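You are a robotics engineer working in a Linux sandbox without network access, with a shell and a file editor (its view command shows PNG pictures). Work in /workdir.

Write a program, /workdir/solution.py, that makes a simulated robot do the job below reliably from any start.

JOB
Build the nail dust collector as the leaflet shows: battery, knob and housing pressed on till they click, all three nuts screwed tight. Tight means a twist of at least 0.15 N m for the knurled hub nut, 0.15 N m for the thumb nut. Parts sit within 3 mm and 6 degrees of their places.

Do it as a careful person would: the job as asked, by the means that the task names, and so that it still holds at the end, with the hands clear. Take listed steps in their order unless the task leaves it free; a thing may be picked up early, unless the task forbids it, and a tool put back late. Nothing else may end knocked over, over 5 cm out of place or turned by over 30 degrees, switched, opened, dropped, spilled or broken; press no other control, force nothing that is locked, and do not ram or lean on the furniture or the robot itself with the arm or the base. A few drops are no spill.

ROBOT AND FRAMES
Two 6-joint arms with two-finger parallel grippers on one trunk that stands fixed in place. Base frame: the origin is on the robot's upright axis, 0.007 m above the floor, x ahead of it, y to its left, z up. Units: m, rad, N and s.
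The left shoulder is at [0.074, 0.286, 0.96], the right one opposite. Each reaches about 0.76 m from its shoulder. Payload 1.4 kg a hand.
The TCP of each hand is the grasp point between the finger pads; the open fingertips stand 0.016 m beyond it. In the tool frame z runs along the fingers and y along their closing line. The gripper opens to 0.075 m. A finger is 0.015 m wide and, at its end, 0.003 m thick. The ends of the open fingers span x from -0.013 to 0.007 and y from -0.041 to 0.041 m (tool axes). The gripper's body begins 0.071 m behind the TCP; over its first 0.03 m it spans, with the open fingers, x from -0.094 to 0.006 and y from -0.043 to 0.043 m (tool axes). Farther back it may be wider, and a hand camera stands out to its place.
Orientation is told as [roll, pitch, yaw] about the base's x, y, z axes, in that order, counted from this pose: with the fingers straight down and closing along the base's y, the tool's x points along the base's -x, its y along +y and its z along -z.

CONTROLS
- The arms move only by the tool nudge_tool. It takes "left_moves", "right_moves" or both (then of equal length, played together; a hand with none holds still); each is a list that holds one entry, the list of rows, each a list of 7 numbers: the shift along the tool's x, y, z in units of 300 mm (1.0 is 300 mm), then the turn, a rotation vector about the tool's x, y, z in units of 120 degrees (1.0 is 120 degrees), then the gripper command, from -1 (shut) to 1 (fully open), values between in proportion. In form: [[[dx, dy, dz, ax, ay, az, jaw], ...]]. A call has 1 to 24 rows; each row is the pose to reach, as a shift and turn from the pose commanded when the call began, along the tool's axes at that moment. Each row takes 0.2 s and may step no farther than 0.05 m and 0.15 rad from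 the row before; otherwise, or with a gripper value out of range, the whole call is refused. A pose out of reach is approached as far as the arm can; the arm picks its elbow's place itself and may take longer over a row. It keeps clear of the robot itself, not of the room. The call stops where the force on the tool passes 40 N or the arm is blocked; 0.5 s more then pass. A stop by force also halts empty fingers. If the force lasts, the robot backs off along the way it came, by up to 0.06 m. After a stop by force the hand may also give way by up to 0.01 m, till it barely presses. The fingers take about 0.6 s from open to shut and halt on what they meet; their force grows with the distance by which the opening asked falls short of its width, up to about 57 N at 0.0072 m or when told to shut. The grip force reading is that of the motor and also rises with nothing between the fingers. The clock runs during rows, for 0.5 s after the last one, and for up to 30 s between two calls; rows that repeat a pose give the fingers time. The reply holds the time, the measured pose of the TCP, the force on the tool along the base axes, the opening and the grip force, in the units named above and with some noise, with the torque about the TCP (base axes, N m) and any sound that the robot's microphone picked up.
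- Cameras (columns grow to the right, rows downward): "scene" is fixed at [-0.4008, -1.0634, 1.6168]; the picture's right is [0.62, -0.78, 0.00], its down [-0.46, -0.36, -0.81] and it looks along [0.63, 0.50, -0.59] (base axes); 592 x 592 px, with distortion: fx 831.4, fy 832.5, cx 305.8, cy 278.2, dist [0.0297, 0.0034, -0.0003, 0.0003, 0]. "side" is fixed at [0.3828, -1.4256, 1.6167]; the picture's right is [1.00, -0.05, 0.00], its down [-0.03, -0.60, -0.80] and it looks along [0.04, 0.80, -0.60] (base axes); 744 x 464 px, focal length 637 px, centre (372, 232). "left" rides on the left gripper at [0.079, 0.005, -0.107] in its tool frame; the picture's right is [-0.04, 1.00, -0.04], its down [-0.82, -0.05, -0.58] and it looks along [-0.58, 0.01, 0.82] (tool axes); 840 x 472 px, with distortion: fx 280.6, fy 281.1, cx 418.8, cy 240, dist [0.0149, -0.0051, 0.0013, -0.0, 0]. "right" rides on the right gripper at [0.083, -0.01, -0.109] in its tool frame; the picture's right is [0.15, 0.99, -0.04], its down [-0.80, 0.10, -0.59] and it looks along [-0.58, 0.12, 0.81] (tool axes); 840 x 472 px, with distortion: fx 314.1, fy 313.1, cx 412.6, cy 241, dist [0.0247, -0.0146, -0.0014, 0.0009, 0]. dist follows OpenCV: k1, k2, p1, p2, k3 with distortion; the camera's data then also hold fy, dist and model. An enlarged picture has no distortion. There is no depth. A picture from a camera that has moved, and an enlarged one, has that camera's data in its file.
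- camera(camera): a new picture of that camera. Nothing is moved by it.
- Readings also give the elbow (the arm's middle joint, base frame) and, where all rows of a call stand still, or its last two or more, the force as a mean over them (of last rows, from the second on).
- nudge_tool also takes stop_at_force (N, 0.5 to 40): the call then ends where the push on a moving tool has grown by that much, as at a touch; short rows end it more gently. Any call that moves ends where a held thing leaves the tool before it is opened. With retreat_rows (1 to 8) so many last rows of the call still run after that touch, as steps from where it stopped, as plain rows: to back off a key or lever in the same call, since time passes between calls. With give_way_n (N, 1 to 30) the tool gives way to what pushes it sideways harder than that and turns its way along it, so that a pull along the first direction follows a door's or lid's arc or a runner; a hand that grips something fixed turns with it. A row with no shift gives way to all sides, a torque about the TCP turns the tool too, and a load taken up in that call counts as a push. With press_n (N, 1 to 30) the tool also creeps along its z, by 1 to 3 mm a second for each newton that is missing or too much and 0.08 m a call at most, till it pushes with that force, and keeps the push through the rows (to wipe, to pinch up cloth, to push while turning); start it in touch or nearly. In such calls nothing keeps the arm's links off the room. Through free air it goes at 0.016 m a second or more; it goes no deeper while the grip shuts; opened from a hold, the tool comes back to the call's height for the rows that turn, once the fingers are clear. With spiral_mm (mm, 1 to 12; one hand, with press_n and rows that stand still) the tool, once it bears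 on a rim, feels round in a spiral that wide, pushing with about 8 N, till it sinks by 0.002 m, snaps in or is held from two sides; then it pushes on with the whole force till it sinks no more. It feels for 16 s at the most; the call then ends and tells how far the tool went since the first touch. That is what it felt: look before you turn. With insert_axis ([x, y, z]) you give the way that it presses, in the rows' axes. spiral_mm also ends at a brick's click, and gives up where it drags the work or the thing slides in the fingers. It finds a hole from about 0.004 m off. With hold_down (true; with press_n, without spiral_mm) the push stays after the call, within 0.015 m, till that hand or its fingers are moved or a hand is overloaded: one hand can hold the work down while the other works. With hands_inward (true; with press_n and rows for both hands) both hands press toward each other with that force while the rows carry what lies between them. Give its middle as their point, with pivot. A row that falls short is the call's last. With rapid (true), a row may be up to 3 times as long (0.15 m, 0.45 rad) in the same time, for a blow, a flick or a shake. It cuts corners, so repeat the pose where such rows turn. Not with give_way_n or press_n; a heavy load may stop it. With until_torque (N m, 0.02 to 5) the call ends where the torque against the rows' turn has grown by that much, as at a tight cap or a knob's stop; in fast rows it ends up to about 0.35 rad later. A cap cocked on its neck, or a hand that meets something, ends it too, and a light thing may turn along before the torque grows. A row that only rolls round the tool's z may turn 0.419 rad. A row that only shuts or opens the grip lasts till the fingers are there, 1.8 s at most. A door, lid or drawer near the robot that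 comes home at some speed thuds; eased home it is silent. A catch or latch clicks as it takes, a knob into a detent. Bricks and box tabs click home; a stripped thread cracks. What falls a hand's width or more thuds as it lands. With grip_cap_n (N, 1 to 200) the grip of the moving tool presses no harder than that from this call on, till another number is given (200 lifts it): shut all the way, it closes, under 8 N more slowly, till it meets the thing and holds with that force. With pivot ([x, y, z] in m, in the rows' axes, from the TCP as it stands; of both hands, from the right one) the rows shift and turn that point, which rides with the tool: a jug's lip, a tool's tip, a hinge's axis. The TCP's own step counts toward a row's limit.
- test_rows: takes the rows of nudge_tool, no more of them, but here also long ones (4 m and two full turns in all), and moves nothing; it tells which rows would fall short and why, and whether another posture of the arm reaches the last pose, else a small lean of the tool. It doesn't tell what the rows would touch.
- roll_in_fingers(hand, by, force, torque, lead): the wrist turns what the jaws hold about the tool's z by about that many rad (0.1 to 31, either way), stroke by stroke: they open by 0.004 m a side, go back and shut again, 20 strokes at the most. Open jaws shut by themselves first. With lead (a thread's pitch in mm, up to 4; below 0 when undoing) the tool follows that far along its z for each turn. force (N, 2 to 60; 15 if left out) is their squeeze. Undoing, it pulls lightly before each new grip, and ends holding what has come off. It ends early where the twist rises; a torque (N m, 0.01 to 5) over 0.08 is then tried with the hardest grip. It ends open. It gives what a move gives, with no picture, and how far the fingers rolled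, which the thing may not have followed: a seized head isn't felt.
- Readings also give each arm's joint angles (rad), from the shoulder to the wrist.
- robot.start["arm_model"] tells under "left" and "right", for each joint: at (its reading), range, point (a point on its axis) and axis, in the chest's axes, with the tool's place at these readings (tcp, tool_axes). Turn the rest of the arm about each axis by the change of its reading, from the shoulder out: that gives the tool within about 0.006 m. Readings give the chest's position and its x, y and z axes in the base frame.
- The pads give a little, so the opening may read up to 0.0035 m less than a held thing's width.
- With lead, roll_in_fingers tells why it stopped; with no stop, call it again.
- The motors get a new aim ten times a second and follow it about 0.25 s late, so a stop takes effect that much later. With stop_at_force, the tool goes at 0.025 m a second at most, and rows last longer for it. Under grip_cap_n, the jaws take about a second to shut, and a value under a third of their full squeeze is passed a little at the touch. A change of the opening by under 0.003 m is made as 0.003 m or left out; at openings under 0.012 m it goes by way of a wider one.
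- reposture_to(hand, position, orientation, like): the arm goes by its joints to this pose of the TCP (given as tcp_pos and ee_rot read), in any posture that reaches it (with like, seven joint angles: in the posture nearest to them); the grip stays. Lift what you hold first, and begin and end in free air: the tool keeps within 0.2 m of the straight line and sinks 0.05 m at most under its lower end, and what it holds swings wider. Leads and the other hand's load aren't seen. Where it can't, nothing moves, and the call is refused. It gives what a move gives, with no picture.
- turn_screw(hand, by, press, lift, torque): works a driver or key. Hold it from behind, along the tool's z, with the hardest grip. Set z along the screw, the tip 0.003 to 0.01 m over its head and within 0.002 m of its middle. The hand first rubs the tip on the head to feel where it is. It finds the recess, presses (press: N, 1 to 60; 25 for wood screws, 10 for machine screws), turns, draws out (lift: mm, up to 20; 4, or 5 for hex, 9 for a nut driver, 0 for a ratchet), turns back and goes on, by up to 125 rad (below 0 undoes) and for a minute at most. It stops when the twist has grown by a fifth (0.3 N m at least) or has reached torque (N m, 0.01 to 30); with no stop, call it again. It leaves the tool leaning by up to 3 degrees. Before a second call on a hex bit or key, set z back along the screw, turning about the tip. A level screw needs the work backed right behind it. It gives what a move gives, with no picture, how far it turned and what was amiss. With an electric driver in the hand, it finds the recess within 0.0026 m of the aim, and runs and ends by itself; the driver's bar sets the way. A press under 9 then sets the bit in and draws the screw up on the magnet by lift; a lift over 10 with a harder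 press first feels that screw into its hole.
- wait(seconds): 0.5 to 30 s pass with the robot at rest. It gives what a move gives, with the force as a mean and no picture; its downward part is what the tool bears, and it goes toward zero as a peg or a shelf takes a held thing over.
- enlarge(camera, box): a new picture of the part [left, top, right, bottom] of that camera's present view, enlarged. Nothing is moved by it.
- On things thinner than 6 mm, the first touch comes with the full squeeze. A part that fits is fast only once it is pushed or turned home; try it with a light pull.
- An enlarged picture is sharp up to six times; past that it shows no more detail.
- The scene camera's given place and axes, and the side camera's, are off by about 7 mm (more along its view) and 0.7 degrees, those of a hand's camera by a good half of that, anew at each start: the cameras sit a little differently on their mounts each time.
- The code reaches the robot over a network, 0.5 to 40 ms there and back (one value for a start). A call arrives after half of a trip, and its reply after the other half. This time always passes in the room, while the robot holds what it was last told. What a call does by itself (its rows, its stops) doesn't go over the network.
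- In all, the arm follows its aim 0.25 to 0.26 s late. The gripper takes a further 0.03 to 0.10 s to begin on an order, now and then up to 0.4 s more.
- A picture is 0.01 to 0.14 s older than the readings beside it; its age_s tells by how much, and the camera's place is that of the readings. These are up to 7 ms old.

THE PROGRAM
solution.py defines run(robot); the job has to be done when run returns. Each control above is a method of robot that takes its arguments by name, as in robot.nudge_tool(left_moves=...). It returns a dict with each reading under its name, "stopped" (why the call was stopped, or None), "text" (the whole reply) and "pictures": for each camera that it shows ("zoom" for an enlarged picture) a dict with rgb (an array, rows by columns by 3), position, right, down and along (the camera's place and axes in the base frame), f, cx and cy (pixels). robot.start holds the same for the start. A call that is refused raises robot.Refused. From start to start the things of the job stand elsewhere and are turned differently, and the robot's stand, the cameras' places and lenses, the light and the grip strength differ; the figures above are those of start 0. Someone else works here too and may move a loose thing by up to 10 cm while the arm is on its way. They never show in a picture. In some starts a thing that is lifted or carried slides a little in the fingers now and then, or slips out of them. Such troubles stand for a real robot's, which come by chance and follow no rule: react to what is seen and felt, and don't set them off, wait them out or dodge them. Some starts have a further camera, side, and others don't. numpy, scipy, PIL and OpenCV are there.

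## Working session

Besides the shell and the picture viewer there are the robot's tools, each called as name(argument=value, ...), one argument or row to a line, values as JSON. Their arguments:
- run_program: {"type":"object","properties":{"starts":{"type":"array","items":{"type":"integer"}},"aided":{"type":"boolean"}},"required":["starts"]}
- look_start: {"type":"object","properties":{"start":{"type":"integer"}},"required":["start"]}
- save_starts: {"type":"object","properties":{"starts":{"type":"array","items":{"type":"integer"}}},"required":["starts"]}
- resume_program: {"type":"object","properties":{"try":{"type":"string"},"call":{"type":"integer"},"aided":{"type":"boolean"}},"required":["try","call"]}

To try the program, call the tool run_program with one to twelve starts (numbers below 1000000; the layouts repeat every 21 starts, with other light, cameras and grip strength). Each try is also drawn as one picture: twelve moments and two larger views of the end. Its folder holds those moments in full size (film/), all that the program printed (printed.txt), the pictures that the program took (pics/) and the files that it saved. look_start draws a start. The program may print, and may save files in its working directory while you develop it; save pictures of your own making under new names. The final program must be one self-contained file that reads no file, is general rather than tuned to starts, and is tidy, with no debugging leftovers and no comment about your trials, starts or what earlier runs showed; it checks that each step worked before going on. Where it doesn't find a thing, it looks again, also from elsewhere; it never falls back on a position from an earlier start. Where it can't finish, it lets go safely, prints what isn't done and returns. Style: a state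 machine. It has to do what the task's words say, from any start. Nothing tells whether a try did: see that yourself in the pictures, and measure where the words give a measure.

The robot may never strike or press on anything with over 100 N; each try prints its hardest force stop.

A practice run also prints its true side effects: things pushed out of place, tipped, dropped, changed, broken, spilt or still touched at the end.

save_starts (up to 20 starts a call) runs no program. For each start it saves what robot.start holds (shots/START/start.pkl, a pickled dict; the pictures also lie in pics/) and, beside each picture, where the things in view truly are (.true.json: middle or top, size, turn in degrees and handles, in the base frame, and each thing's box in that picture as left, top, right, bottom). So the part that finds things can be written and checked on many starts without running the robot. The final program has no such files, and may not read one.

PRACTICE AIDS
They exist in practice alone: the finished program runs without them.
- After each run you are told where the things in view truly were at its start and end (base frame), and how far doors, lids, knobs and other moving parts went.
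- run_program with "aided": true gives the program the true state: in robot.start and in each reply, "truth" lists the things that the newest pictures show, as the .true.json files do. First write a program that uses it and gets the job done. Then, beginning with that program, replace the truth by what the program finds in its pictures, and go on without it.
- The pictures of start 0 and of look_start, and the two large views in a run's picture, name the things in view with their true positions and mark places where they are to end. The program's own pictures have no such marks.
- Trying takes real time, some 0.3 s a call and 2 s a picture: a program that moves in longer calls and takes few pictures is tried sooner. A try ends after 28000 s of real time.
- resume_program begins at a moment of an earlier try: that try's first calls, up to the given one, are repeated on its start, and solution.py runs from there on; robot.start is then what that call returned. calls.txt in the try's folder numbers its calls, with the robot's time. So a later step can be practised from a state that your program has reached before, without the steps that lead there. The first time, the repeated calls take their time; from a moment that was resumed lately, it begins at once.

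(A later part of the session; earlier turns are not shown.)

```bash
cd /workdir && cat src/25_parts.py src/30_vision.py
```

```text
# ---------------------------------------------------------------- the kit, in mm at its nominal size

FAN_X, POST, PLATE_TOP, POD_TOP, BAY_FLOOR, STUD_Y = -28, 40, 12, 32, 18, 71
BAY, KNOB_SHAFT = (68, 26), (68, -36)


def span(half, middle=0.0):
    return middle - half, middle + half


def quarter_turns(x=0.0, first=0.0):
    return [pose((x, 0, 0), rot_z(first + k * math.pi / 2)) for k in range(4)]


def chassis_shape():
    s = Shape(2.5)
    s.box(span(100), span(70), (0, PLATE_TOP), SLATE, 3.5)
    s.box((41, 95), span(59), (PLATE_TOP - 0.5, POD_TOP), GREY, 0.4, edges="y")
    s.box((46, 90), span(64), (PLATE_TOP - 0.5, POD_TOP), GREY, 0.4, edges="x")
    for x, y in itertools.product((46, 90), span(59)):
        s.cylinder(x, y, (PLATE_TOP, POD_TOP), 5, GREY, edges="z")
    s.patch(span(17.3, BAY[0]), span(23.3, BAY[1]), POD_TOP, HOLE)
    s.pin(*KNOB_SHAFT, (POD_TOP, 44))
    for place in quarter_turns(FAN_X):
        s.pin(*apply(place, (POST, POST, 0))[:2], (PLATE_TOP, 34))
        s.box(span(1.4, 55.8), span(20), (10, 20), WHITE, 1.3, place=place)
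    return s.done()


def housing_shape():
    s = Shape(3)
    for k, place in enumerate(quarter_turns()):
        s.box((58, 62), span(62), (0, 72), GREY, 0.5, "yz" if k % 2 else "y", place)
        s.box((54, 58), span(40), (59, 62), GREY, 0.0, "", place)
        for i in range(-4, 5):
            s.patch((-29, -7), span(2.45, 11 * i), 62, BLACK, place @ pose(R=rot_y(math.pi / 2)))
    for k in (-1, 1):
        s.box(span(12), (k * 61, k * 80), (62, 72), GREY, 1.0)
        s.pin(0, k * STUD_Y, (72, 90))
    return s.done()


def filter_shape():
    s = Shape(2.5)
    for place in quarter_turns():
        s.box((53.3, 57.3), span(57.3), (0, 10), BLACK, 0.6, "y", place)
    s.box(span(53.3), span(53.3), (0, 8), WHITE, edges="")
    for k in (-1, 1):
        s.box(span(1.4, k * 35), span(16), (0, 26), BLACK, 0.6)
    return s.done()


def grille_shape():
    s = Shape(2.5)
    for k in (-1, 1):
        s.box(span(62), (k * 56, k * 62), (0, 4), PINK, 0.6, "x")
        s.box((k * 53.2, k * 62), span(57), (0, 4), PINK, 0.6, "y")
        s.box(span(12), (k * 59, k * 80), (0, 4), PINK, 1.2)
        s.hole(0, k * STUD_Y, 4, 3.6)
    for i in range(-3, 4):
        s.box(span(3, 14 * i), span(57), (0, 4), PINK, 0.6, "y")
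    s.box(span(6), span(30), (4, 18), PINK, 3)
    return s.done()


def motor_shape():
    s = Shape(1.5)
    for place in quarter_turns(first=math.pi / 4):
        x, y, _ = apply(place, (POST * math.sqrt(2), 0, 0))
        s.box((16, 50.5), span(5), (0, 4), BLACK, 0.6, "x", place)
        s.cylinder(x, y, (0, 4), 8, BLACK, bevel=0.5)
        s.hole(x, y, 4, 3.6, material=CREASE)
    s.cylinder(0, 0, (0, 18), 17, STEEL, edges="tz", bevel=0.6)
    s.pin(0, 0, (18, 47))
    return s.done()


def impeller_shape():
    s = Shape(1.5)
    s.cylinder(0, 0, (0, 18), 16, GREEN, bevel=0.5)
    s.hole(0, 0, 18, 3.35)
    s.hole(0, 0, 0, 3.35, -1)
    for k in range(6):
        s.box((14, 46.8), span(9.8), (0.3, 1), GREEN, 0.3, place=pose((0, 0, 5.5), rot_z(k * math.pi / 3) @ rot_x(24 * DEG)))
    return s.done()


def battery_shape():
    s = Shape(1.5)
    s.box(span(17), span(23), (0, 30), BLACK, 0.5)
    s.box(span(17), span(23), (29, 44), GREEN, 3.5)
    return s.done()


def knob_shape():
    s = Shape(0.7)
    s.cylinder(0, 0, (0, 14), 11, PINK, edges="bz", bevel=1.0)
    s.cylinder(0, 0, (13, 14), 11, PINK, edges="t")
    s.cylinder(0, 0, (14, 16), 11, PINK, 9, edges="t")
    s.hole(0, 0, 0, 3.35, -1)
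    return s.done()


def ring_shape(radius, height, material):
    s = Shape(0.6)
    s.cylinder(0, 0, (0, height), radius, material, bevel=0.5)
    s.hole(0, 0, height, 3.35)
    s.hole(0, 0, 0, 3.35, -1)
    return s.done()


def leaflet_shape():
    s = Shape(6, creases=False)
    s.box(span(210), (0, 297), (-2, 0), PAPER, place=pose((0, -70, 2), rot_x(62 * DEG)))
    return s.done()


# ---------------------------------------------------------------- pictures and edge fitting

def ramp(x, low, high):
    return np.clip((x - low) / (high - low), 0, 1)


def likeness(rgb, material):
    """How well colours suit a material (0 to 1), and a value that falls where the material ends."""
    r, g, b = np.moveaxis(np.log(rgb + 12), -1, 0)
    light = (r + g + b) / 3
    tint = np.maximum(np.abs(r - g), np.abs(b - g) * 0.8)
    if material == BLUE:
        value = b - (r + g) / 2
        return ramp(value, 0.3, 0.55) * ramp(b - g, 0.15, 0.3), value
    if material == PINK:
        return ramp(r - g, 0.1, 0.22) * ramp(b - g + 0.25 * (r - g), -0.05, 0.05), r - g + 0.5 * (b - g)
    if material == GREEN:
        return ramp(g - r, 0.14, 0.3) * ramp(g - b, -0.14, -0.03), g - r + 0.3 * (g - b)
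    if material == BRASS:
        return ramp(r - b, 0.3, 0.6), r - b
    if material == BLACK:
        return ramp(-light, -4.75, -4.25) * ramp(-tint, -0.4, -0.25), -light
    if material == SLATE:
        return ramp(-tint, -0.35, -0.2) * ramp(b - r, -0.35, -0.15), b - r - light
    if material == GREY:
        return ramp(-tint, -0.3, -0.17) * ramp(light, 3.9, 4.4) * ramp(b - r, -0.35, -0.2), None
    if material == WHITE:
        return ramp(-tint, -0.3, -0.17) * ramp(light, 4.0, 4.6), light
    if material == PAPER:
        return ramp(-tint, -0.22, -0.12) * ramp(light, 4.5, 4.9), None
    return np.ones_like(light), (-light if material == HOLE else None)


def contrast(inside, outside):
    step = inside - outside
    grey = step.mean(-1, keepdims=True)
    return np.sqrt(grey[..., 0] ** 2 + np.sum((step - grey) ** 2, -1))


def edge_response(inside, outside, material, step):
    """How much two colours look like the inside and the outside of an edge of that material (0 to 1)."""
    strength = (step / (3.0 + 0.02 * (inside + outside).mean(-1))) ** 2
    suits, value = likeness(inside, material)
    response = strength / (strength + 2) * (0.25 + 0.75 * suits)
    if value is not None:
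        response *= 0.15 + 0.85 * ramp(value - likeness(outside, material)[1], -0.02, 0.04)
    return response


class View:
    """An undistorted picture."""

    def __init__(self, picture):
        self.rgb = picture["rgb"].astype(np.float32)
        self.f = picture["f"]
        self.centre = np.array([picture["cx"], picture["cy"]]) - 0.5
        self.size = np.array(self.rgb.shape[1::-1])
        self.blurred = {}

    def project(self, points):
        return points[..., :2] / np.maximum(points[..., 2:], 1e-3) * self.f + self.centre

    def ray(self, uv):
        return np.append((np.asarray(uv) - self.centre) / self.f, 1.0)

    def contains(self, uv, border=3):
        return np.all((uv > border) & (uv < self.size - 1 - border), -1)

    def colours(self, uv, blur):
        blur = round(blur, 1)
        if blur not in self.blurred:
            self.blurred[blur] = cv2.GaussianBlur(self.rgb, (0, 0), blur)
        return cv2.remap(self.blurred[blur], uv.astype(np.float32), None, cv2.INTER_LINEAR,
                         borderMode=cv2.BORDER_REPLICATE)


class Outline:
    """The edge points of a shape that a view shows. T and the others' poses are in the camera's frame."""

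    def __init__(self, view, shape, scale, T, others=(), most=400, clip=True):
        eye = inv(T)[:3, 3] / scale
        points, across, material, shown = shape.outline(eye)
        self.share = 1 / max(shown.sum(), 1)
        seen = apply(T, points * scale)
        shown &= seen[:, 2] > 0.03
        if clip:
            shown &= view.contains(view.project(seen))
        index = np.flatnonzero(shown)[:3 * most]
        self.share *= shown.sum() / max(len(index), 1)
        points, across, material = points[index], across[index], material[index]
        reach = np.linalg.norm(points - eye, axis=1)
        hidden, behind = np.zeros(len(index), bool), None
        for side in (-0.3 * MM, 0.5 * MM):
            probe = points + across * side
            hits, materials = [shape.hits(eye, probe)], [shape.materials]
            solid = np.flatnonzero(shape.owner[index] >= 0)
            hits[0][shape.owner[index][solid], solid] = np.inf
            probe = apply(T, probe * scale)
            for other, other_scale, other_T in others:
                middle = apply(other_T, other.middle * other_scale)
                if len(index) and np.linalg.norm(np.cross(unit(probe), middle), axis=1).min() < other.extent * other_scale:
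                    back = inv(other_T)
                    hits.append(other.hits(back[:3, 3] / other_scale, apply(back, probe) / other_scale))
                    materials.append(other.materials)
            hits = np.vstack(hits)
            nearest = (hits.min(0) - 1) * reach
            hidden |= nearest < np.where(shape.owner[index] < 0, -3 * MM, -1.2 * MM)
            behind = np.where(np.isfinite(nearest), np.concatenate(materials)[hits.argmin(0)], -1)
        material = np.where(behind == material, CREASE, material)
        self.share *= np.sum(~hidden)
        keep = np.flatnonzero(~hidden & (shape.creases | (material != CREASE)))[:most]
        self.index, self.points, self.material = index[keep], points[keep] * scale, material[keep]
        self.weight = np.where(self.material == CREASE, 0.4, np.where(self.material == STEEL, 0.6, 1.0))
        self.uv = view.project(apply(T, self.points))
        along = view.project(apply(T, self.points + shape.tangent[self.index] * 1e-4)) - self.uv
        out = view.project(apply(T, self.points + across[keep] * 1e-4)) - self.uv
        normal = unit(along[:, ::-1] * (1, -1))
        self.normal = normal * np.sign(np.sum(normal * out, 1) + 1e-12)[:, None]


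def edge_candidates(view, outline, step, count, depth):
    """Along each point's normal, the four best edges: their distances in pixels and their responses."""
    n = outline.normal
    uv = outline.uv[:, None] + n[:, None] * (np.arange(-count - depth, count + depth + 1) * step)[None, :, None]
    sideways = (n[:, ::-1] * (1, -1))[:, None] * step * 1.7
    colours = sum(view.colours(uv + sideways * k, 0.8 * step) for k in (-1, 0, 1)) / 3
    slope = contrast(colours[:, :-2], colours[:, 2:])[:, depth - 2:depth + 2 * count + 1]
    before, here, after = slope[:, :-2], slope[:, 1:-1], slope[:, 2:]
    response = np.zeros_like(here)
    for material in np.unique(outline.material):
        rows = outline.material == material
        response[rows] = edge_response(colours[rows, :-2 * depth], colours[rows, 2 * depth:], material, 1.5 * here[rows])
    response *= (here >= before) & (here > after)
    place = np.arange(-count, count + 1) + np.clip((after - before) / (4 * here - 2 * (before + after) + 1e-6), -1, 1)
    best = np.argsort(-response, 1)[:, :4]
    return np.take_along_axis(place, best, 1) * step, np.take_along_axis(response, best, 1)


def edge_jacobian(view, outline, T):
    """How the points move along their normals as T is nudged."""
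    arm = outline.points @ T[:3, :3].T
    p = arm + T[:3, 3]
    n = outline.normal
    g = np.column_stack([n, -np.sum(n * p[:, :2], 1) / p[:, 2]]) * (view.f / p[:, 2:])
    return np.hstack([g, np.cross(arm, g)]), np.sum((view.project(p) - outline.uv) * n, 1)


class Fit:
    """A shape's pose in the camera's frame, drawn to the picture's edges from a start within reach pixels."""

    def __init__(self, view, shape, scale, start, expected, covariance, others=(), reach=12.0):
        self.T, self.score, self.share, self.count = start, 0.0, 0.0, 0
        firmness = np.linalg.inv(covariance)
        reaches = [reach / 2.5 ** k for k in range(4) if reach / 2.5 ** k > 5.5] + [5.0, 4.0]
        for reach in reaches:
            outline = Outline(view, shape, scale, self.T, others, 500 if reach < 4.5 else 250)
            if len(outline.uv) < 20:
                return
            step = max(1.0, round(reach / 10))
            depth = min(4, max(2, round(1.2 * MM * view.f / norm(self.T[:3, 3]) / step)))
            places, responses = edge_candidates(view, outline, step, int(reach / step) + 1, depth)
            for sigma in np.geomspace(reach / 2.5, reach / 5, 5):
                J, moved = edge_jacobian(view, outline, self.T)
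                misses = places - moved[:, None]
                odds = responses ** 2 * np.exp(-0.5 * (misses / sigma) ** 2)
                total = odds.sum(1)
                miss = np.sum(odds * misses, 1) / (total + 1e-9)
                weight = outline.weight * total / (total + 0.1) / sigma ** 2 * min(1.0, 80 / len(miss))
                self.information, pull = J.T @ (J * weight[:, None]), J.T @ (weight * miss)
                change = np.linalg.solve(self.information + firmness, pull + firmness @ gap(expected, self.T))
                self.T, self.pull = nudged(self.T, change), pull - self.information @ change
        slack = max(1.2, 0.25 * MM * view.f / norm(self.T[:3, 3]))
        self.matched = np.max(responses * np.exp(-0.5 * (misses / slack) ** 2), 1)
        self.score = float(np.average(self.matched, weights=outline.weight))
        self.outline, self.share, self.count = outline, outline.share, len(miss)


def search(view, shape, scale, poses, radius, others=(), best=3, cells=70):
    """Slides the outline of each pose over the picture by up to radius (m). Gives the best (score, pose, reach)."""
    outlines = [(T, Outline(view, shape, scale, T, others, 110, clip=False)) for T in poses]
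    outlines = [(T, o) for T, o in outlines if len(o.uv) > 15]
    if not outlines:
        return []
    middle = apply(poses[0], shape.middle * scale)
    per_metre = view.f / max(middle[2], 0.05)
    step = max(1.0, min(2 * shape.extent / 24, max(2 * shape.extent / cells, 0.8 * MM)) * per_metre)
    span = int(radius * per_metre / step) + 1
    every = np.vstack([o.uv for _, o in outlines]).clip(-0.5 * view.size, 1.5 * view.size)
    origin = every.min(0) - (span + 1) * step
    width, height = ((every.max(0) - origin) / step).astype(int) + span + 3
    grid = origin + np.stack(np.meshgrid(np.arange(width), np.arange(height)), -1) * step
    inside = view.contains(grid, 0)
    maps = {}

    def response_map(material, direction):
        if (material, direction) not in maps:
            n = rot_z(direction * math.pi / 8)[:2, 0] * step
            a, b, c, d = (view.colours(grid + k, 0.6 * step) for k in (-1.2 * n, 1.2 * n, n[::-1] * (1, -1), n[::-1] * (-1, 1)))
            across, along = contrast(a, b), contrast(c, d)
            response = edge_response(a, b, material, across) * across ** 2 / (across ** 2 + 5 * along ** 2 + 20)
            maps[material, direction] = np.where(inside, response, np.float32(0.2))
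        return maps[material, direction]

    found = []
    for T, outline in outlines:
        cell = np.rint((outline.uv.clip(-0.5 * view.size, 1.5 * view.size) - origin) / step).astype(int) - span
        directions = np.rint(np.arctan2(outline.normal[:, 1], outline.normal[:, 0]) * 8 / math.pi).astype(int) % 16
        total = np.zeros((2 * span + 1, 2 * span + 1), np.float32)
        for (u, v), direction, material, weight in zip(cell.tolist(), directions.tolist(), outline.material.tolist(),
                                                       (outline.weight / outline.weight.sum()).tolist()):
            total += weight * response_map(material, direction)[v:v + 2 * span + 1, u:u + 2 * span + 1]
        peaks = np.argwhere(total == cv2.dilate(total, np.ones((5, 5), np.uint8)))
        centre = apply(T, shape.middle * scale)
        for v, u in peaks[np.argsort(-total[peaks[:, 0], peaks[:, 1]])[:best]]:
            to = view.ray(view.project(centre) + (np.array([u, v]) - span) * step) * centre[2]
            found.append((float(total[v, u]), shifted(T, to - centre), 3.0 * step + 3))
    distinct = []
    for item in sorted(found, key=lambda item: -item[0]):
        gaps = (gap(item[1], other[1]) for other in distinct)
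        if len(distinct) < best and all(norm(d[:3]) * per_metre > 3 * step or norm(d[3:]) > 15 * DEG for d in gaps):
            distinct.append(item)
    return distinct
```

```bash
cd /workdir && cat src/40_belief.py src/45_motion.py src/50_kit.py
```

```text
# ---------------------------------------------------------------- what is believed about all poses

class Belief:
    """One error-state Kalman filter for the arms' faults, the cameras' mounts, the kit's size and all poses."""
    SIZE = 200

    def __init__(self):
        self.P = np.zeros((self.SIZE, self.SIZE))
        self.members, self.used, self.scale = [], 0, 1.0
        self.states = self.enlist(self, [0.05])

    def enlist(self, member, sigmas):
        states = self.used + np.arange(len(sigmas))
        self.P[states, states] = np.square(sigmas)
        self.members.append(member)
        self.used += len(sigmas)
        return states

    def correct(self, change):
        self.scale *= math.exp(change[0])

    def update(self, H, information, residual, pull=0.0):
        """residual() is what was measured less what is believed."""
        PH = self.P @ H.T
        gain = PH @ np.linalg.inv(np.eye(len(H)) + information @ H @ PH)
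        done = np.zeros(self.SIZE)
        for _ in range(2):
            change = gain @ (information @ (residual() + H @ done) + pull) - done
            done += change
            for member in self.members:
                member.correct(change[member.states])
        self.P -= gain @ information @ PH.T
        self.P = (self.P + self.P.T) / 2


class Posed:
    """Something with a pose T, and a jacobian that tells how the filter's state nudges it."""
    scaled = False

    def seen_from(self, other):
        return inv(other.T) @ self.T

    def jacobian_from(self, other):
        T = other.T
        return twice(T[:3, :3].T) @ (self.jacobian() - lever(self.T[:3, 3] - T[:3, 3]) @ other.jacobian())


class Frame(Posed):
    """An uncertain pose that rides on a parent, or stands in the base frame."""

    def __init__(self, belief, parent, local, sigmas):
        self.belief, self.parent, self.local = belief, parent, local
        self.states = belief.enlist(self, sigmas)

    @property
    def T(self):
        return self.parent.T @ self.local if self.parent else self.local

    def correct(self, change):
        self.local = nudged(self.local, change)

    def jacobian(self):
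        J, R = np.zeros((6, Belief.SIZE)), np.eye(3)
        if self.parent:
            R = self.parent.T[:3, :3]
            J = lever(R @ self.local[:3, 3]) @ self.parent.jacobian()
        J[:, self.states] = twice(R)
        return J

    def attach(self, parent):
        H, P = self.jacobian_from(parent), self.belief.P
        self.local, self.parent = self.seen_from(parent), parent
        P[self.states] = H @ P
        P[:, self.states] = P @ H.T

    def loosen(self, sigmas, about=None):
        """It may have moved by so much, along its parent's axes and about a point in its parent's frame."""
        L = np.eye(6) if about is None else lever(self.local[:3, 3] - about)
        self.belief.P[np.ix_(self.states, self.states)] += L @ np.diag(sigmas ** 2) @ L.T

    def put(self, parent, T, sigmas):
        self.parent, self.local = parent, inv(parent.T) @ T
        self.belief.P[self.states] = self.belief.P[:, self.states] = 0.0
        self.loosen(sigmas)

    def pin(self, local, sigmas):
        """Takes it as measured that the frame has this pose on its parent."""
        self.belief.update(self.jacobian_from(self.parent), np.diag(sigmas ** -2.0), lambda: gap(local, self.local))


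def camera_pose(picture):
    U, _, V = np.linalg.svd(np.array([picture["right"], picture["down"], picture["along"]]).T)
    return pose(picture["position"], U @ V)


class Camera(Frame):
    def __init__(self, belief, name, picture, arm=None):
        self.name, self.whole = name, View(picture)
        self.given = inv(arm.reading) @ camera_pose(picture) if arm else camera_pose(picture)
        super().__init__(belief, arm, self.given, spread(5, 0.4) if arm else spread(9, 0.7))


# ---------------------------------------------------------------- moving an arm

class Setback(Exception):
    """A step did not go as planned."""


class Arm(Posed):
    """An arm's readings and commands. T is where its tool is believed to be in truth."""
    OFFSET = np.array([20, 20, 20, 25, 25, 50]) * 1e-3
    SLACK = np.array([2.5, 1.2, 1.5, 4, 4, 6]) * 1e-3
    SAG = np.array([3, 4, 12]) * 1e-3
    SLACK_TRAVEL = np.array([0.01, 0.1, 0.1, 0.05, 0.02, 0.02])

    def __init__(self, robot, belief, side):
        self.robot, self.belief, self.side = robot, belief, side
        self.sign = 1 if side == "right" else -1
        chest, model = np.array(robot.start["chest position"]), robot.start["arm_model"][side]
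        self.base = chest + (0.06, -0.3 * self.sign, 0.0)
        self.faults = np.zeros(15)
        self.states = belief.enlist(self, np.concatenate([self.OFFSET, self.SLACK, self.SAG]))
        self.q, self.force, self.opening, self.load, self.clicked = None, np.zeros(3), FULL_OPENING, None, False
        self.read(robot.start)
        U, _, V = np.linalg.svd(np.array(model["tool_axes"]).T)
        self.note(pose(chest + model["tcp"], U @ V))
        self.aim = self.reading
        self.camera = Camera(belief, side, robot.start["pictures"][side], self)

    def read(self, reply):
        roll, pitch, yaw = reply[self.side + "_ee_rot"]
        self.note(pose(reply[self.side + "_tcp_pos"], rot_z(yaw) @ rot_y(pitch) @ rot_x(roll) @ rot_y(math.pi)))
        self.width = reply[self.side + "_gripper_width"]
        self.clicked |= any(sound in str(reply.get("heard")) for sound in ("snap", "click"))
        before, self.force = self.force, np.array(reply[self.side + "_contact_force"])
        self.doubt(max(0.0, norm(self.force - before) - 3) / 4)

    def doubt(self, times):
        """The joints may have given way by so many times their slack."""
        slack = self.states[6:12]
        self.belief.P[slack, slack] += (times * self.SLACK) ** 2

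    def note(self, reading):
        """Takes a new reading of the tool's pose. What was known of the joints' slack fades as they move."""
        q = inverse(self.base, reading)
        if self.q is not None:
            moved = np.abs(q - self.q)
            kept = np.exp(-(moved + 0.1 * moved.max()) / self.SLACK_TRAVEL)
            slack, P = self.states[6:12], self.belief.P
            self.faults[6:12] *= kept
            P[slack] *= kept[:, None]
            P[:, slack] *= kept
            P[slack, slack] += (1 - kept ** 2) * self.SLACK ** 2
        self.reading, self.q = reading, q
        self.effect = self.fault_effect(q)
        self.correct(0.0)

    def fault_effect(self, q):
        """How offsets, slack and sag under the arm's own weight add to the joint angles."""
        _, points, axes = forward(self.base, q)
        middles = [(points[1] + points[2]) / 2, (points[2] + points[3]) / 2, points[4] + 0.04 * axes[5]]
        weights = [-14.4 * UP, -9.6 * UP, -14.4 * UP]
        effect = np.hstack([np.eye(6), np.eye(6), np.zeros((6, 3))])
        for i in range(3):
            effect[i + 1, 12 + i] = np.cross(middles[i:] - points[i + 1], weights[i:]).sum(0) @ axes[1]
        return effect

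    def correct(self, change):
        self.faults += change
        self.true_q = self.q + self.effect @ self.faults
        self.T = forward(self.base, self.true_q)[0]

    def jacobian(self):
        T, points, axes = forward(self.base, self.true_q)
        J = np.zeros((6, Belief.SIZE))
        J[:, self.states] = np.vstack([np.cross(axes, T[:3, 3] - points).T, axes.T]) @ self.effect
        return J

    def within_reach(self, T):
        q = inverse(self.base, T)
        return T if leeway(q) > 0 else forward(self.base, np.clip(q, JOINT_LOW, JOINT_HIGH))[0]

    def aims_for(self, postures):
        """The commands that lead the arm, which is now in free air, through these true joint angles."""
        lag = inverse(self.base, self.aim) - self.q
        return [forward(self.base, q + lag - self.fault_effect(q) @ self.faults)[0] for q in postures]

    def play(self, aims, opening=None, pace=0.045, **options):
        """Commands these poses one after the other, by pace (m) a row. Tells why it was stopped, if it was."""
        self.opening = self.opening if opening is None else min(opening, FULL_OPENING)
        aims = dense([self.aim] + [self.within_reach(aim) for aim in aims], pace)
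        for first in range(0, len(aims), 18):
            steps = [inv(self.aim) @ aim for aim in aims[first:first + 18]]
            rows = [[*(S[:3, 3] / 0.3), *(rot_log(S[:3, :3]) / (120 * DEG)), 2 * self.opening / FULL_OPENING - 1]
                    for S in steps]
            reply = self.robot.nudge_tool(**{self.side + "_moves": [np.array(rows).tolist()]}, **options)
            self.read(reply)
            self.aim = self.reading if reply["stopped"] else aims[first + len(steps) - 1]
            if reply["stopped"]:
                return reply["stopped"]
        return None

    def move(self, aims, opening=None, pace=0.045):
        stopped = self.play(aims, opening, pace)
        if stopped:
            raise Setback(f"the {self.side} arm was stopped: {stopped}")

    def rise(self, dz, pace=0.015):
        self.move([raised(self.aim, dz)], pace=pace)

    def go(self, T, gain=1.0, pace=0.01):
        """Moves the tool straight towards a true pose, and lets it come to rest."""
        self.move([nudged(self.aim, gap(T, self.T) * gain)] * 3, pace=pace)

    def jaws(self, opening):
        if self.play([self.aim] * (3 if opening else 1), opening):
            self.play([self.aim] * 2, opening)


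def dense(poses, pace=0.045):
    """The poses after the first, with as many between them as the rows' limits need."""
    rows = []
    for A, B in zip(poses, poses[1:]):
        d = gap(B, A)
        count = int(max(norm(d[:3]) / pace, norm(d[3:]) / 0.145)) + 1
        rows += [nudged(A, d * (k + 1) / count) for k in range(count)]
    return rows


# ---------------------------------------------------------------- the parts, how they are held and where they go

ROUND = 24


class Kind:
    """turns: how often it looks the same in a full turn. grips: (point in mm, width in mm, yaws in degrees)."""

    def __init__(self, name, shape, colour, turns, grips, count=1, flips=False):
        self.name, self.shape, self.colour, self.turns, self.count = name, shape, colour, turns, count
        self.grips = [(np.array(point) * MM, width * MM, yaw * DEG) for point, width, yaws in grips for yaw in yaws]
        self.flip = pose(2 * shape.middle, rot_x(math.pi)) if flips else None
        self.small = shape.extent < 0.04

    def attitudes(self):
        """The ways in which it may lie about."""
        step = (30 if self.turns == ROUND else 10 if self.small else 6) * DEG
        if not self.grips:
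            return [rot_z(yaw * DEG) for yaw in range(-120, -59, 3)]
        ways = [(np.eye(3), self.turns)]
        if self.turns == ROUND:
            ways += [(rot_y(90 * DEG), 1 if self.flip is None else 2), (rot_y(35 * DEG), 1)]
        elif self.small:
            ways += [(rot_y(90 * DEG), 1), (rot_x(90 * DEG), 1)]
        return [rot_z(yaw) @ R for R, turns in ways for yaw in np.arange(0, 2 * math.pi / turns - 1e-6, step)]


CHASSIS = Kind("chassis", chassis_shape(), GREY, 1, [((68, y, 22), 54, (90, 270)) for y in (-40, 0, 40)])
KNOB = Kind("knob", knob_shape(), PINK, ROUND, [((0, 0, 9.5), 22, [0])])
BATTERY = Kind("battery", battery_shape(), GREEN, 2, [((0, 0, 29), 46, [0]), ((0, 0, 29), 34, [90])])
DAMPER = Kind("damper", ring_shape(7, 11, BLUE), BLUE, ROUND, [((0, 0, 8.5), 14, [0])], 4, True)
MOTOR = Kind("motor", motor_shape(), BLACK, 4, [((0, 0, 12.5), 34, range(0, 90, 15))])
IMPELLER = Kind("impeller", impeller_shape(), GREEN, 6, [((0, 0, 17.5), 32, range(0, 60, 15))])
HUB_NUT = Kind("hub nut", ring_shape(10.8, 12, BRASS), BRASS, ROUND, [((0, 0, 9.5), 22, [0])], 1, True)
HOUSING = Kind("housing", housing_shape(), GREY, 2, [((58, y, 50), 8, (90, 270)) for y in (0, -25, 25)]
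               + [((x, 58, 50), 8, (0, 180)) for x in (-30, 30)])
FILTER = Kind("filter", filter_shape(), BLACK, 2, [((35, 0, 18), 3, (90, 270)), ((35, 0, 18), 32, (0, 180))])
GRILLE = Kind("grille", grille_shape(), PINK, 2, [((0, 0, 12.5), 12, [90]), ((0, 0, 12.5), 60, [0])])
THUMB_NUT = Kind("thumb nut", ring_shape(11.3, 13, BLACK), BLACK, ROUND, [((0, 0, 9.5), 23, [0])], 2, True)
LEAFLET = Kind("leaflet", leaflet_shape(), PAPER, 1, [])
KIT = [IMPELLER, GRILLE, FILTER, MOTOR, CHASSIS, LEAFLET, HOUSING, BATTERY, KNOB, HUB_NUT, DAMPER, THUMB_NUT]


def turned(T, count):
    return np.array([T @ pose(R=rot_z(2 * math.pi * k / count)) for k in range(count)])


class Thing(Frame):
    def __init__(self, belief, kind):
        super().__init__(belief, None, np.eye(4), np.zeros(6))
        self.kind, self.name, self.shape = kind, kind.name, kind.shape
        self.known, self.seat, self.scaled = False, None, kind is not LEAFLET

    @property
    def scale(self):
        return self.belief.scale if self.scaled else 1.0

    @property
    def middle(self):
        return apply(self.T, self.shape.middle * self.scale)

    @property
    def toppled(self):
        return self.kind.small and lean(self.T) > 45 * DEG

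    @property
    def upper_side(self):
        """Which side is up while it is toppled, as a turn about its own axis."""
        yaw = heading(self.T[2])
        return rot_z(yaw if self.kind.turns == ROUND else yaw - wrap(yaw, math.pi / 2))

    def corners(self, T=None):
        return apply(self.T if T is None else T, self.shape.corners * self.scale)

    def body(self, T=None):
        return self.shape, self.scale, self.T if T is None else T


class Board(Frame):
    THICKNESS = 8 * MM
    known = True

    def __init__(self, belief, side):
        super().__init__(belief, None, np.eye(4), np.zeros(6))
        self.half, self.shape = side / 2, Shape(15)
        self.shape.box(span(self.half / MM), span(self.half / MM), (0, self.THICKNESS / MM), SLATE)
        self.shape.done()

    def lay(self, table, landmark, local):
        """Puts it on the table, as well known as the landmark beside it."""
        self.put(landmark, table.T @ local, spread((2, 2, 30), (10, 10, 1)))
        self.attach(table)
        self.pin(local, spread((1e4, 1e4, 0.1), (0.02, 0.02, 1e3)))

    def body(self):
        return self.shape, 1.0, self.T


class Seat:
    """Where a part goes on its host (mm), how far it slides in (mm), and how it is made fast."""

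    def __init__(self, kind, landmarks, place, depth, fixing=None, turns=None, yaw=0.0):
        self.kind, self.landmarks, self.host, self.fixing = kind, landmarks, landmarks[0], fixing
        self.place, self.depth, self.turns, self.yaw = np.array(place) * MM, depth * MM, turns or kind.turns, yaw
        self.thing, self.done = None, False

    def pose(self, above=0.0):
        return self.host.T @ pose(self.place * self.host.scale + UP * above, rot_z(self.yaw))

    @property
    def mouth(self):
        return self.depth * self.host.scale

    def nearest(self, T, above=0.0):
        """The pose over this seat that is the least turned from T."""
        own = self.pose(above)
        yaw = heading((inv(own) @ T)[:3, 0])
        return own @ pose(R=rot_z(yaw if self.turns == ROUND else yaw - wrap(yaw, 2 * math.pi / self.turns)))

    def misfit(self, thing):
        """How far a thing is beside and above this seat, and how far it is turned from it."""
        d = inv(self.nearest(thing.T)) @ thing.T
        return norm(d[:2, 3]), d[2, 3], norm(rot_log(d[:3, :3]))


CLICK, RAM, THREAD = "pressed on till it clicks", "used crosswise to press the housing home", "screwed tight"


def leaflet_steps(chassis, motor, impeller, housing, grille):
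    """The housing clicks only under a push on its middle, so the grille serves as a bar across its rim."""
    posts = [(FAN_X + x, y, PLATE_TOP) for x in span(POST) for y in span(POST)]
    return [Seat(KNOB, [chassis], (*KNOB_SHAFT, 34), 10, CLICK),
            Seat(BATTERY, [chassis], (*BAY, BAY_FLOOR), POD_TOP - BAY_FLOOR, CLICK),
            *[Seat(DAMPER, [chassis], post, 22) for post in posts],
            Seat(MOTOR, [chassis], (FAN_X, 0, 23), 11),
            Seat(IMPELLER, [motor, chassis], (0, 0, 18), 29, turns=ROUND),
            Seat(HUB_NUT, [motor, impeller], (0, 0, 36), 11, THREAD),
            Seat(HOUSING, [chassis], (FAN_X, 0, PLATE_TOP), 8),
            Seat(GRILLE, [housing], (0, 0, 72), 18, RAM, yaw=90 * DEG),
            Seat(FILTER, [housing], (0, 0, 62), 10),
            Seat(GRILLE, [housing], (0, 0, 72), 18),
            *[Seat(THUMB_NUT, [housing, grille], (0, y, 76), 14, THREAD) for y in span(STUD_Y)]]
```

```bash
cd /workdir && cat src/55_world.py src/57_scout.py
```

```text
# ---------------------------------------------------------------- the robot and the table

class World:
    FIT_ERROR = spread((0.12, 0.12, 0.5), 0.25)

    def __init__(self, robot):
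        self.robot, self.belief = robot, Belief()
        self.left, self.right = self.arms = [Arm(robot, self.belief, side) for side in ("left", "right")]
        self.fixed = [Camera(self.belief, name, robot.start["pictures"][name])
                      for name in ("scene", "side") if name in robot.start["pictures"]]
        self.table = Frame(self.belief, None, pose((0, 0, self.right.base[2] - 0.22)), spread((0, 0, 15), 0))
        self.things = [Thing(self.belief, kind) for kind in KIT for _ in range(kind.count)]
        self.chassis, self.boards = self.all(CHASSIS)[0], []

    def all(self, kind):
        return [thing for thing in self.things if thing.kind is kind]

    def loose(self):
        """The parts that lie about."""
        return [thing for thing in self.things if thing.known and not thing.seat and thing.kind not in (CHASSIS, LEAFLET)]

    def bodies(self, but=()):
        """What stands on the table."""
        return [thing.body() for thing in self.things + self.boards if thing.known and thing not in but]

    def cast(self, eye, points, but=()):
        """Where rays from the eye first meet a known thing on their way to the points."""
        share = np.ones(len(points))
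        for shape, scale, T in self.bodies(but):
            share = np.minimum(share, shape.hits(apply(inv(T), eye) / scale, apply(inv(T), points) / scale).min(0))
        return eye + (points - eye) * share[:, None]

    def ground(self, points, but=()):
        """The heights of what lies under the points."""
        points = points * (1, 1, 0) + UP * self.table.T[2, 3]
        return self.cast(points.mean(0) + 20 * UP, points, but)[:, 2]

    def rest(self, thing):
        """Takes it that a thing lies on what is under it."""
        if thing.kind.flip is not None and thing.T[2, 2] < 0:
            thing.local = thing.local @ pose(thing.kind.flip[:3, 3] * thing.scale, thing.kind.flip[:3, :3])
        thing.attach(self.table)
        T, corners = thing.local, thing.corners()
        around = np.vstack([thing.middle, corners + unit((corners - thing.middle) * (1, 1, 0)) * 8 * MM])
        under = self.ground(around, [thing]) if self.boards else self.table.T[2, 3] + np.array([0, Board.THICKNESS])
        uneven = np.ptp(under) / MM
        level = pose(T[:3, 3] + UP * (np.median(under) - corners[:, 2].min()), rot_exp(np.cross(T[:3, 2], UP)) @ T[:3, :3])
        sway = 1e3 if lean(T) > 12 * DEG else 0.3 + uneven / 4
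        thing.pin(level, spread((1e4, 1e4, 1 + 0.6 * uneven), (sway, sway, 1e3)))

    def occluders(self, camera, but=()):
        hands = [(hand_shape(round(arm.width / MM), arm.camera is not camera), 1.0, arm.T) for arm in self.arms]
        back = inv(camera.T)
        return [(shape, scale, back @ T) for shape, scale, T in self.bodies(but) + hands]

    def snap(self, camera, points, margin):
        """An enlarged picture of the points with a margin (m) round them, or None if they are out of view."""
        points, whole = apply(inv(camera.T), points), camera.whole
        points = points[points[:, 2] > 0.03]
        if not len(points):
            return None
        uv, pad = whole.project(points), whole.f * margin / points[:, 2:]
        low, high = np.maximum((uv - pad).min(0), 0), np.minimum((uv + pad).max(0), whole.size)
        if np.any(high - low < 4):
            return None
        half = whole.size * min(1.0, max(np.max((high - low) / whole.size), 1 / 6)) / 2
        middle = np.clip((low + high) / 2, half, whole.size - half)
        return self.picture(camera, [*(middle - half), *(middle + half)])

    def picture(self, camera, box=None):
        box = np.rint(box or [0, 0, *camera.whole.size]).astype(int).tolist()
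        picture = self.robot.enlarge(camera=camera.name, box=box)["pictures"]["zoom"]
        if camera.parent:
            camera.parent.note(camera_pose(picture) @ inv(camera.given))
        return View(picture)

    def expect(self, camera, frame):
        """A frame's believed pose in a camera's frame, how that hangs on the state, and its covariance."""
        expected, H = frame.seen_from(camera), frame.jacobian_from(camera)
        if frame.scaled:
            H[:3, self.belief.states[0]] -= expected[:3, 3]
        return expected, H, H @ self.belief.P @ H.T + np.diag(spread(0.5, 0.4) ** 2)

    def accept(self, camera, frame, fit):
        _, H, _ = self.expect(camera, frame)
        before, ray = self.belief.scale, unit(fit.T[:3, 3])
        axes = twice(rot_exp(np.cross(UP, ray)))
        error = self.FIT_ERROR * np.repeat([max(1.0, norm(fit.T[:3, 3]) / 0.2), 1.0], 3)
        soften = np.linalg.inv(np.eye(6) + fit.information @ axes @ np.diag(error ** 2) @ axes.T)

        def residual():
            size = self.belief.scale / before if frame.scaled else 1.0
            return gap(pose(fit.T[:3, 3] * size, fit.T[:3, :3]), frame.seen_from(camera))

        self.belief.update(H, soften @ fit.information, residual, soften @ fit.pull)

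    def match(self, view, shape, scale, expected, covariance, others):
        """The best fit of a shape near where it is expected."""
        middle = apply(expected, shape.middle * scale)
        L, across = lever(middle - expected[:3, 3]), np.eye(3) - np.outer(unit(middle), unit(middle))
        radius = 3 * math.sqrt(np.linalg.eigvalsh(across @ (L @ covariance @ L.T)[:3, :3] @ across)[-1])
        fits = [Fit(view, shape, scale, expected, expected, covariance, others,
                    min(30.0, max(8.0, min(radius, 3 * MM) * view.f / middle[2])))]
        if fits[0].score < 0.8 or radius > 4 * MM:
            swing = 2.5 * math.sqrt(expected[:3, 2] @ covariance[3:, 3:] @ expected[:3, 2])
            count = 0 if shape.extent < 0.02 else min(3, int(swing / (4 * DEG) + 0.5))
            poses = [expected @ pose(R=rot_z(k * 4 * DEG)) for k in range(-count, count + 1)]
            fits += [Fit(view, shape, scale, start, expected, covariance, others, reach)
                     for _, start, reach in search(view, shape, scale, poses, radius + 3 * MM, others, 2)]
        for fit in fits:
            d = gap(fit.T, expected)
            fit.surprise = d @ np.linalg.solve(covariance, d)
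        return max(fits, key=lambda fit: fit.score - 0.002 * fit.surprise)

    def sight(self, camera, view, thing):
        expected, _, covariance = self.expect(camera, thing)
        if apply(expected, thing.shape.middle)[2] < 0.03:
            return False
        fit = self.match(view, thing.shape, thing.scale, expected, covariance, self.occluders(camera, [thing]))
        thing.fit = fit
        if fit.score < 0.5 or (fit.share < 0.12 and fit.count < 60) or fit.surprise > 60:
            return False
        self.accept(camera, thing, fit)
        return True

    def look(self, camera, things, margin=0.02):
        """Takes a picture of the first thing and learns from it where they all are. Gives those that it shows."""
        view = self.snap(camera, things[0].corners(), margin)
        return [thing for thing in things if view and self.sight(camera, view, thing)]

    def find_fingers(self, arm):
        """Learns how a hand's camera sits from where it sees the fingers."""
        shape = hand_shape(round(arm.width / MM, 1), False, True)
        view = self.snap(arm.camera, apply(arm.T, shape.corners[shape.corners[:, 2] > -0.02]), 0.02)
        expected, _, covariance = self.expect(arm.camera, arm)
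        fit = self.match(view, shape, 1.0, expected, covariance, [])
        arm.fit = fit
        if fit.score > 0.5:
            self.accept(arm.camera, arm, fit)
        return fit.score > 0.5


# ---------------------------------------------------------------- finding things

class Scout:
    """Searches whole pictures for the things whose places are not known, and maps the table."""
    CELL = 2 * MM
    GROUND = np.stack(np.meshgrid(np.arange(0.1, 0.9, CELL), np.arange(-0.9, 0.6, CELL), 0.0, indexing="ij"), -1)[:, :, 0]

    def __init__(self, world):
        self.world, self.mistaken = world, []

    def overhead(self, camera, view, height, unmasked=()):
        """A view laid onto a plane over the table: the cells' places and colours, and which show nothing known."""
        bare = np.ones(view.rgb.shape[:2], np.uint8)
        for shape, scale, T in self.world.occluders(camera, [*self.world.boards, *unmasked]):
            for *_, corners in shape.solids:
                corners = apply(T, corners * MM * scale)
                if corners[:, 2].min() > 0.02:
                    cv2.fillConvexPoly(bare, cv2.convexHull(np.rint(view.project(corners)).astype(np.int32)), 0)
        places = self.GROUND + UP * (self.world.table.T[2, 3] + height)
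        uv = view.project(apply(inv(camera.T), places)).astype(np.float32)
        return places, view.colours(uv, 0.7), cv2.remap(cv2.erode(bare, np.ones((5, 5))), uv, None, cv2.INTER_NEAREST) > 0

    def clues(self, camera, view, kind):
        """Places where the view shows a blot of a kind's colour and size, the likeliest first."""
        world, height = self.world, kind.shape.middle[2] + Board.THICKNESS / 2
        perches = [thing for thing in world.things if world.boards and thing.scaled and kind.colour not in thing.shape.materials]
        places, colours, bare = self.overhead(camera, view, height, perches)
        suits = likeness(colours, kind.colour)[0] * bare
        if not kind.small:
            light = np.log(colours.mean(-1) + 12)
            suits *= ramp(cv2.morphologyEx(light, cv2.MORPH_GRADIENT, np.ones((3, 3))), 0.05, 0.2)
        size = kind.shape.extent / self.CELL
        stride = max(1, int(size / 5))
        blots = cv2.blur(cv2.blur(suits, (int(0.7 * size) | 1,) * 2), (int(0.7 * size) | 1,) * 2)[::stride, ::stride]
        peaks = np.argwhere((blots == ndimage.maximum_filter(blots, 7)) & (blots > 0.03))
        ring = np.array([rot_z(a)[:2, 0] for a in np.arange(12) * math.pi / 6]) * 1.6 * size / stride
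        around = ndimage.map_coordinates(blots, (peaks[:, None] + ring).transpose(2, 0, 1), order=1, mode="nearest")
        strength = blots[tuple(peaks.T)] - np.sort(around, 1)[:, -3 if kind.small else -5]
        found = []
        for k in np.argsort(-strength):
            place = places[tuple(peaks[k] * stride)]
            if (strength[k] > (0.1 if kind.small else 0.02) and all(norm(place - p) > kind.shape.extent / 2 for p in found)
                    and min(norm((place - arm.base)[:2]) for arm in world.arms) < 0.8 + kind.shape.extent):
                found.append(place)
        eye, lift = camera.T[:3, 3], UP * kind.shape.middle[2]
        others = [thing for thing in world.things + world.boards if thing not in perches]
        return [world.cast(eye - lift, place[None] - lift, others)[0] + lift for place in found[:kind.count + 4]]

    def guesses(self, camera, view, thing, place, radius, best=1):
        """The poses near a place, in the camera's frame, that suit a view best."""
        back = inv(camera.T)
        depths = (1.0,) if sum(other.known for other in self.world.things) > 1 else (1.0, 0.93, 1.07)
        poses = [pose(apply(back, place) * depth, back[:3, :3] @ R) @ pose(-thing.shape.middle * thing.scale)
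                 for depth in depths for R in thing.kind.attitudes()]
        return search(view, thing.shape, thing.scale, poses, radius, self.others(camera, thing), best)

    def others(self, camera, thing):
        return self.world.occluders(camera, self.world.boards + [thing])

    def examine(self, camera, thing, place, radius=0.012, least_share=0.6):
        """Takes a close picture of a place, and enters the thing if it is there."""
        world, shape, others = self.world, thing.shape, self.others(camera, thing)
        view = world.snap(camera, place[None], 1.3 * shape.extent + radius)

        def fitted(T, reach):
            return Fit(view, shape, thing.scale, T, T, np.diag(spread(20, 6) ** 2), others, reach)

        def merit(fit):
            upright = abs((camera.T @ fit.T)[2, 2]) > math.cos(12 * DEG)
            return fit.score * min(1.0, fit.share / 0.8) + 0.05 * upright

        guesses = self.guesses(camera, view, thing, place, radius, 7 if thing.kind.small else 3) if view else []
        fits = [fitted(T, reach) for _, T, reach in guesses]
        if thing.kind.turns == 2 and not thing.kind.small:
            fits += [fitted(turned(fit.T, 4)[1], 8.0) for fit in fits]
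        self.fit = fit = max(fits, key=merit, default=None)
        if fit is None or fit.score < (0.52 if thing.scaled else 0.8) or fit.share < least_share:
            return False
        thing.put(camera, camera.T @ fit.T, spread(50, 10))
        world.accept(camera, thing, fit)
        world.rest(thing)
        thing.known = True
        return True

    def leads(self, views, thing):
        """Cameras and places that are worth a close picture, the most promising first."""
        clues = [(rank, camera, place) for camera, view in views.items()
                 for rank, place in enumerate(self.clues(camera, view, thing.kind))]
        doubtful = []
        for _, camera, place in sorted(clues, key=lambda clue: clue[0] + 2 * norm(clue[2] - clue[1].T[:3, 3])):
            if self.vacant(place, thing):
                for score, T, _ in self.guesses(camera, views[camera], thing, place, 0.6 * thing.shape.extent):
                    lead = camera, apply(camera.T @ T, thing.shape.middle * thing.scale)
                    self.score = score
                    if score > (0.62 if thing.kind.small else 0.45):
                        yield lead
                    elif score > 0.25:
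                        doubtful.append((score, lead))
        for self.score, lead in sorted(doubtful, key=lambda item: -item[0])[:thing.kind.count + 2]:
            if self.vacant(lead[1], thing):
                yield lead

    def vacant(self, place, thing):
        taken = [other.middle for other in self.world.all(thing.kind) if other.known]
        taken += [middle for kind, middle in self.mistaken if kind is thing.kind]
        return all(norm((middle - place)[:2]) > 0.015 for middle in taken)

    def scan(self, cameras):
        world = self.world
        views = {camera: world.picture(camera) for camera in cameras}
        for kind in sorted(KIT, key=lambda kind: not all(thing.known for thing in world.all(kind))):
            missing = [thing for thing in world.all(kind) if not thing.known]
            for camera, place in self.leads(views, missing[0]) if missing else ():
                if self.examine(camera, missing[-1], place) and missing.pop() and not missing:
                    break
            if not kind.small and kind is not LEAFLET and not missing and not world.boards:
                for camera, view in views.items():
                    world.sight(camera, view, world.all(kind)[0])
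        return views

    def votes(self, views):
        """For each cell, how many views show board there, how many the table top and how many something else."""
        middles = np.array([thing.middle for thing in self.world.things if thing.known and thing.scaled])
        among = np.zeros(self.GROUND.shape[:2], np.uint8)
        cv2.fillConvexPoly(among, cv2.convexHull(((middles - self.GROUND[0, 0]) / self.CELL)[:, 1::-1].astype(np.int32)), 1)
        votes = np.zeros((3, *among.shape), np.float32)
        for camera, view in views.items():
            _, colours, bare = self.overhead(camera, view, Board.THICKNESS)
            r, g, b = np.moveaxis(np.log(colours + 12), -1, 0)
            shade = np.stack([r - b, g - (r + b) / 2, 0.3 * g], -1)
            samples = shade[bare & (among > 0)]
            if len(samples) > 5000:
                samples = samples[np.argsort(samples[:, 0])]
                cool, warm = np.median(samples[:len(samples) // 3], 0), np.median(samples[-len(samples) // 5:], 0)
                board, top = (np.linalg.norm(shade - c, axis=-1) < norm(warm - cool) / 2 for c in (cool, warm))
                votes += np.array([board, top, ~board & ~top]) * bare * (1.0 if camera.parent else 0.5)
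        return votes

    def map_table(self, views):
        """Enters the two boards."""
        world, (board, top, other) = self.world, self.votes(views)
        cells = self.GROUND[..., :2]
        evidence = board - top - 0.3 * other

        def square(p, points):
            local = np.abs((points - p[:2]) @ rot_z(p[2] * 7)[:2, :2])
            return ramp(p[3] / 2 - np.maximum(local[..., 0], local[..., 1]), -self.CELL, self.CELL)

        for _ in range(2):
            start = cells.reshape(-1, 2)[cv2.blur(evidence, (int(0.27 / self.CELL),) * 2).argmax()]
            near = np.linalg.norm(cells - start, axis=-1) < 0.26
            points, values, p = cells[near], evidence[near], np.array([*start, 0.0, 0.29])
            for _ in range(2):
                p = optimize.minimize(lambda p: -values @ square(p, points) + ((p[3] - 0.29) / MM) ** 2 / 5, p, method="Nelder-Mead",
                                      options=dict(initial_simplex=p + 0.015 * np.eye(5, 4), xatol=2e-4, fatol=3)).x
            world.boards.append(Board(world.belief, p[3]))
            landmark = min((thing for thing in world.things if thing.known and not thing.kind.small),
                           key=lambda thing: norm(thing.middle[:2] - p[:2]))
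            world.boards[-1].lay(world.table, landmark, pose((*p[:2], 0), rot_z(p[2] * 7)))
            evidence = evidence - 9 * square(p, cells)
```

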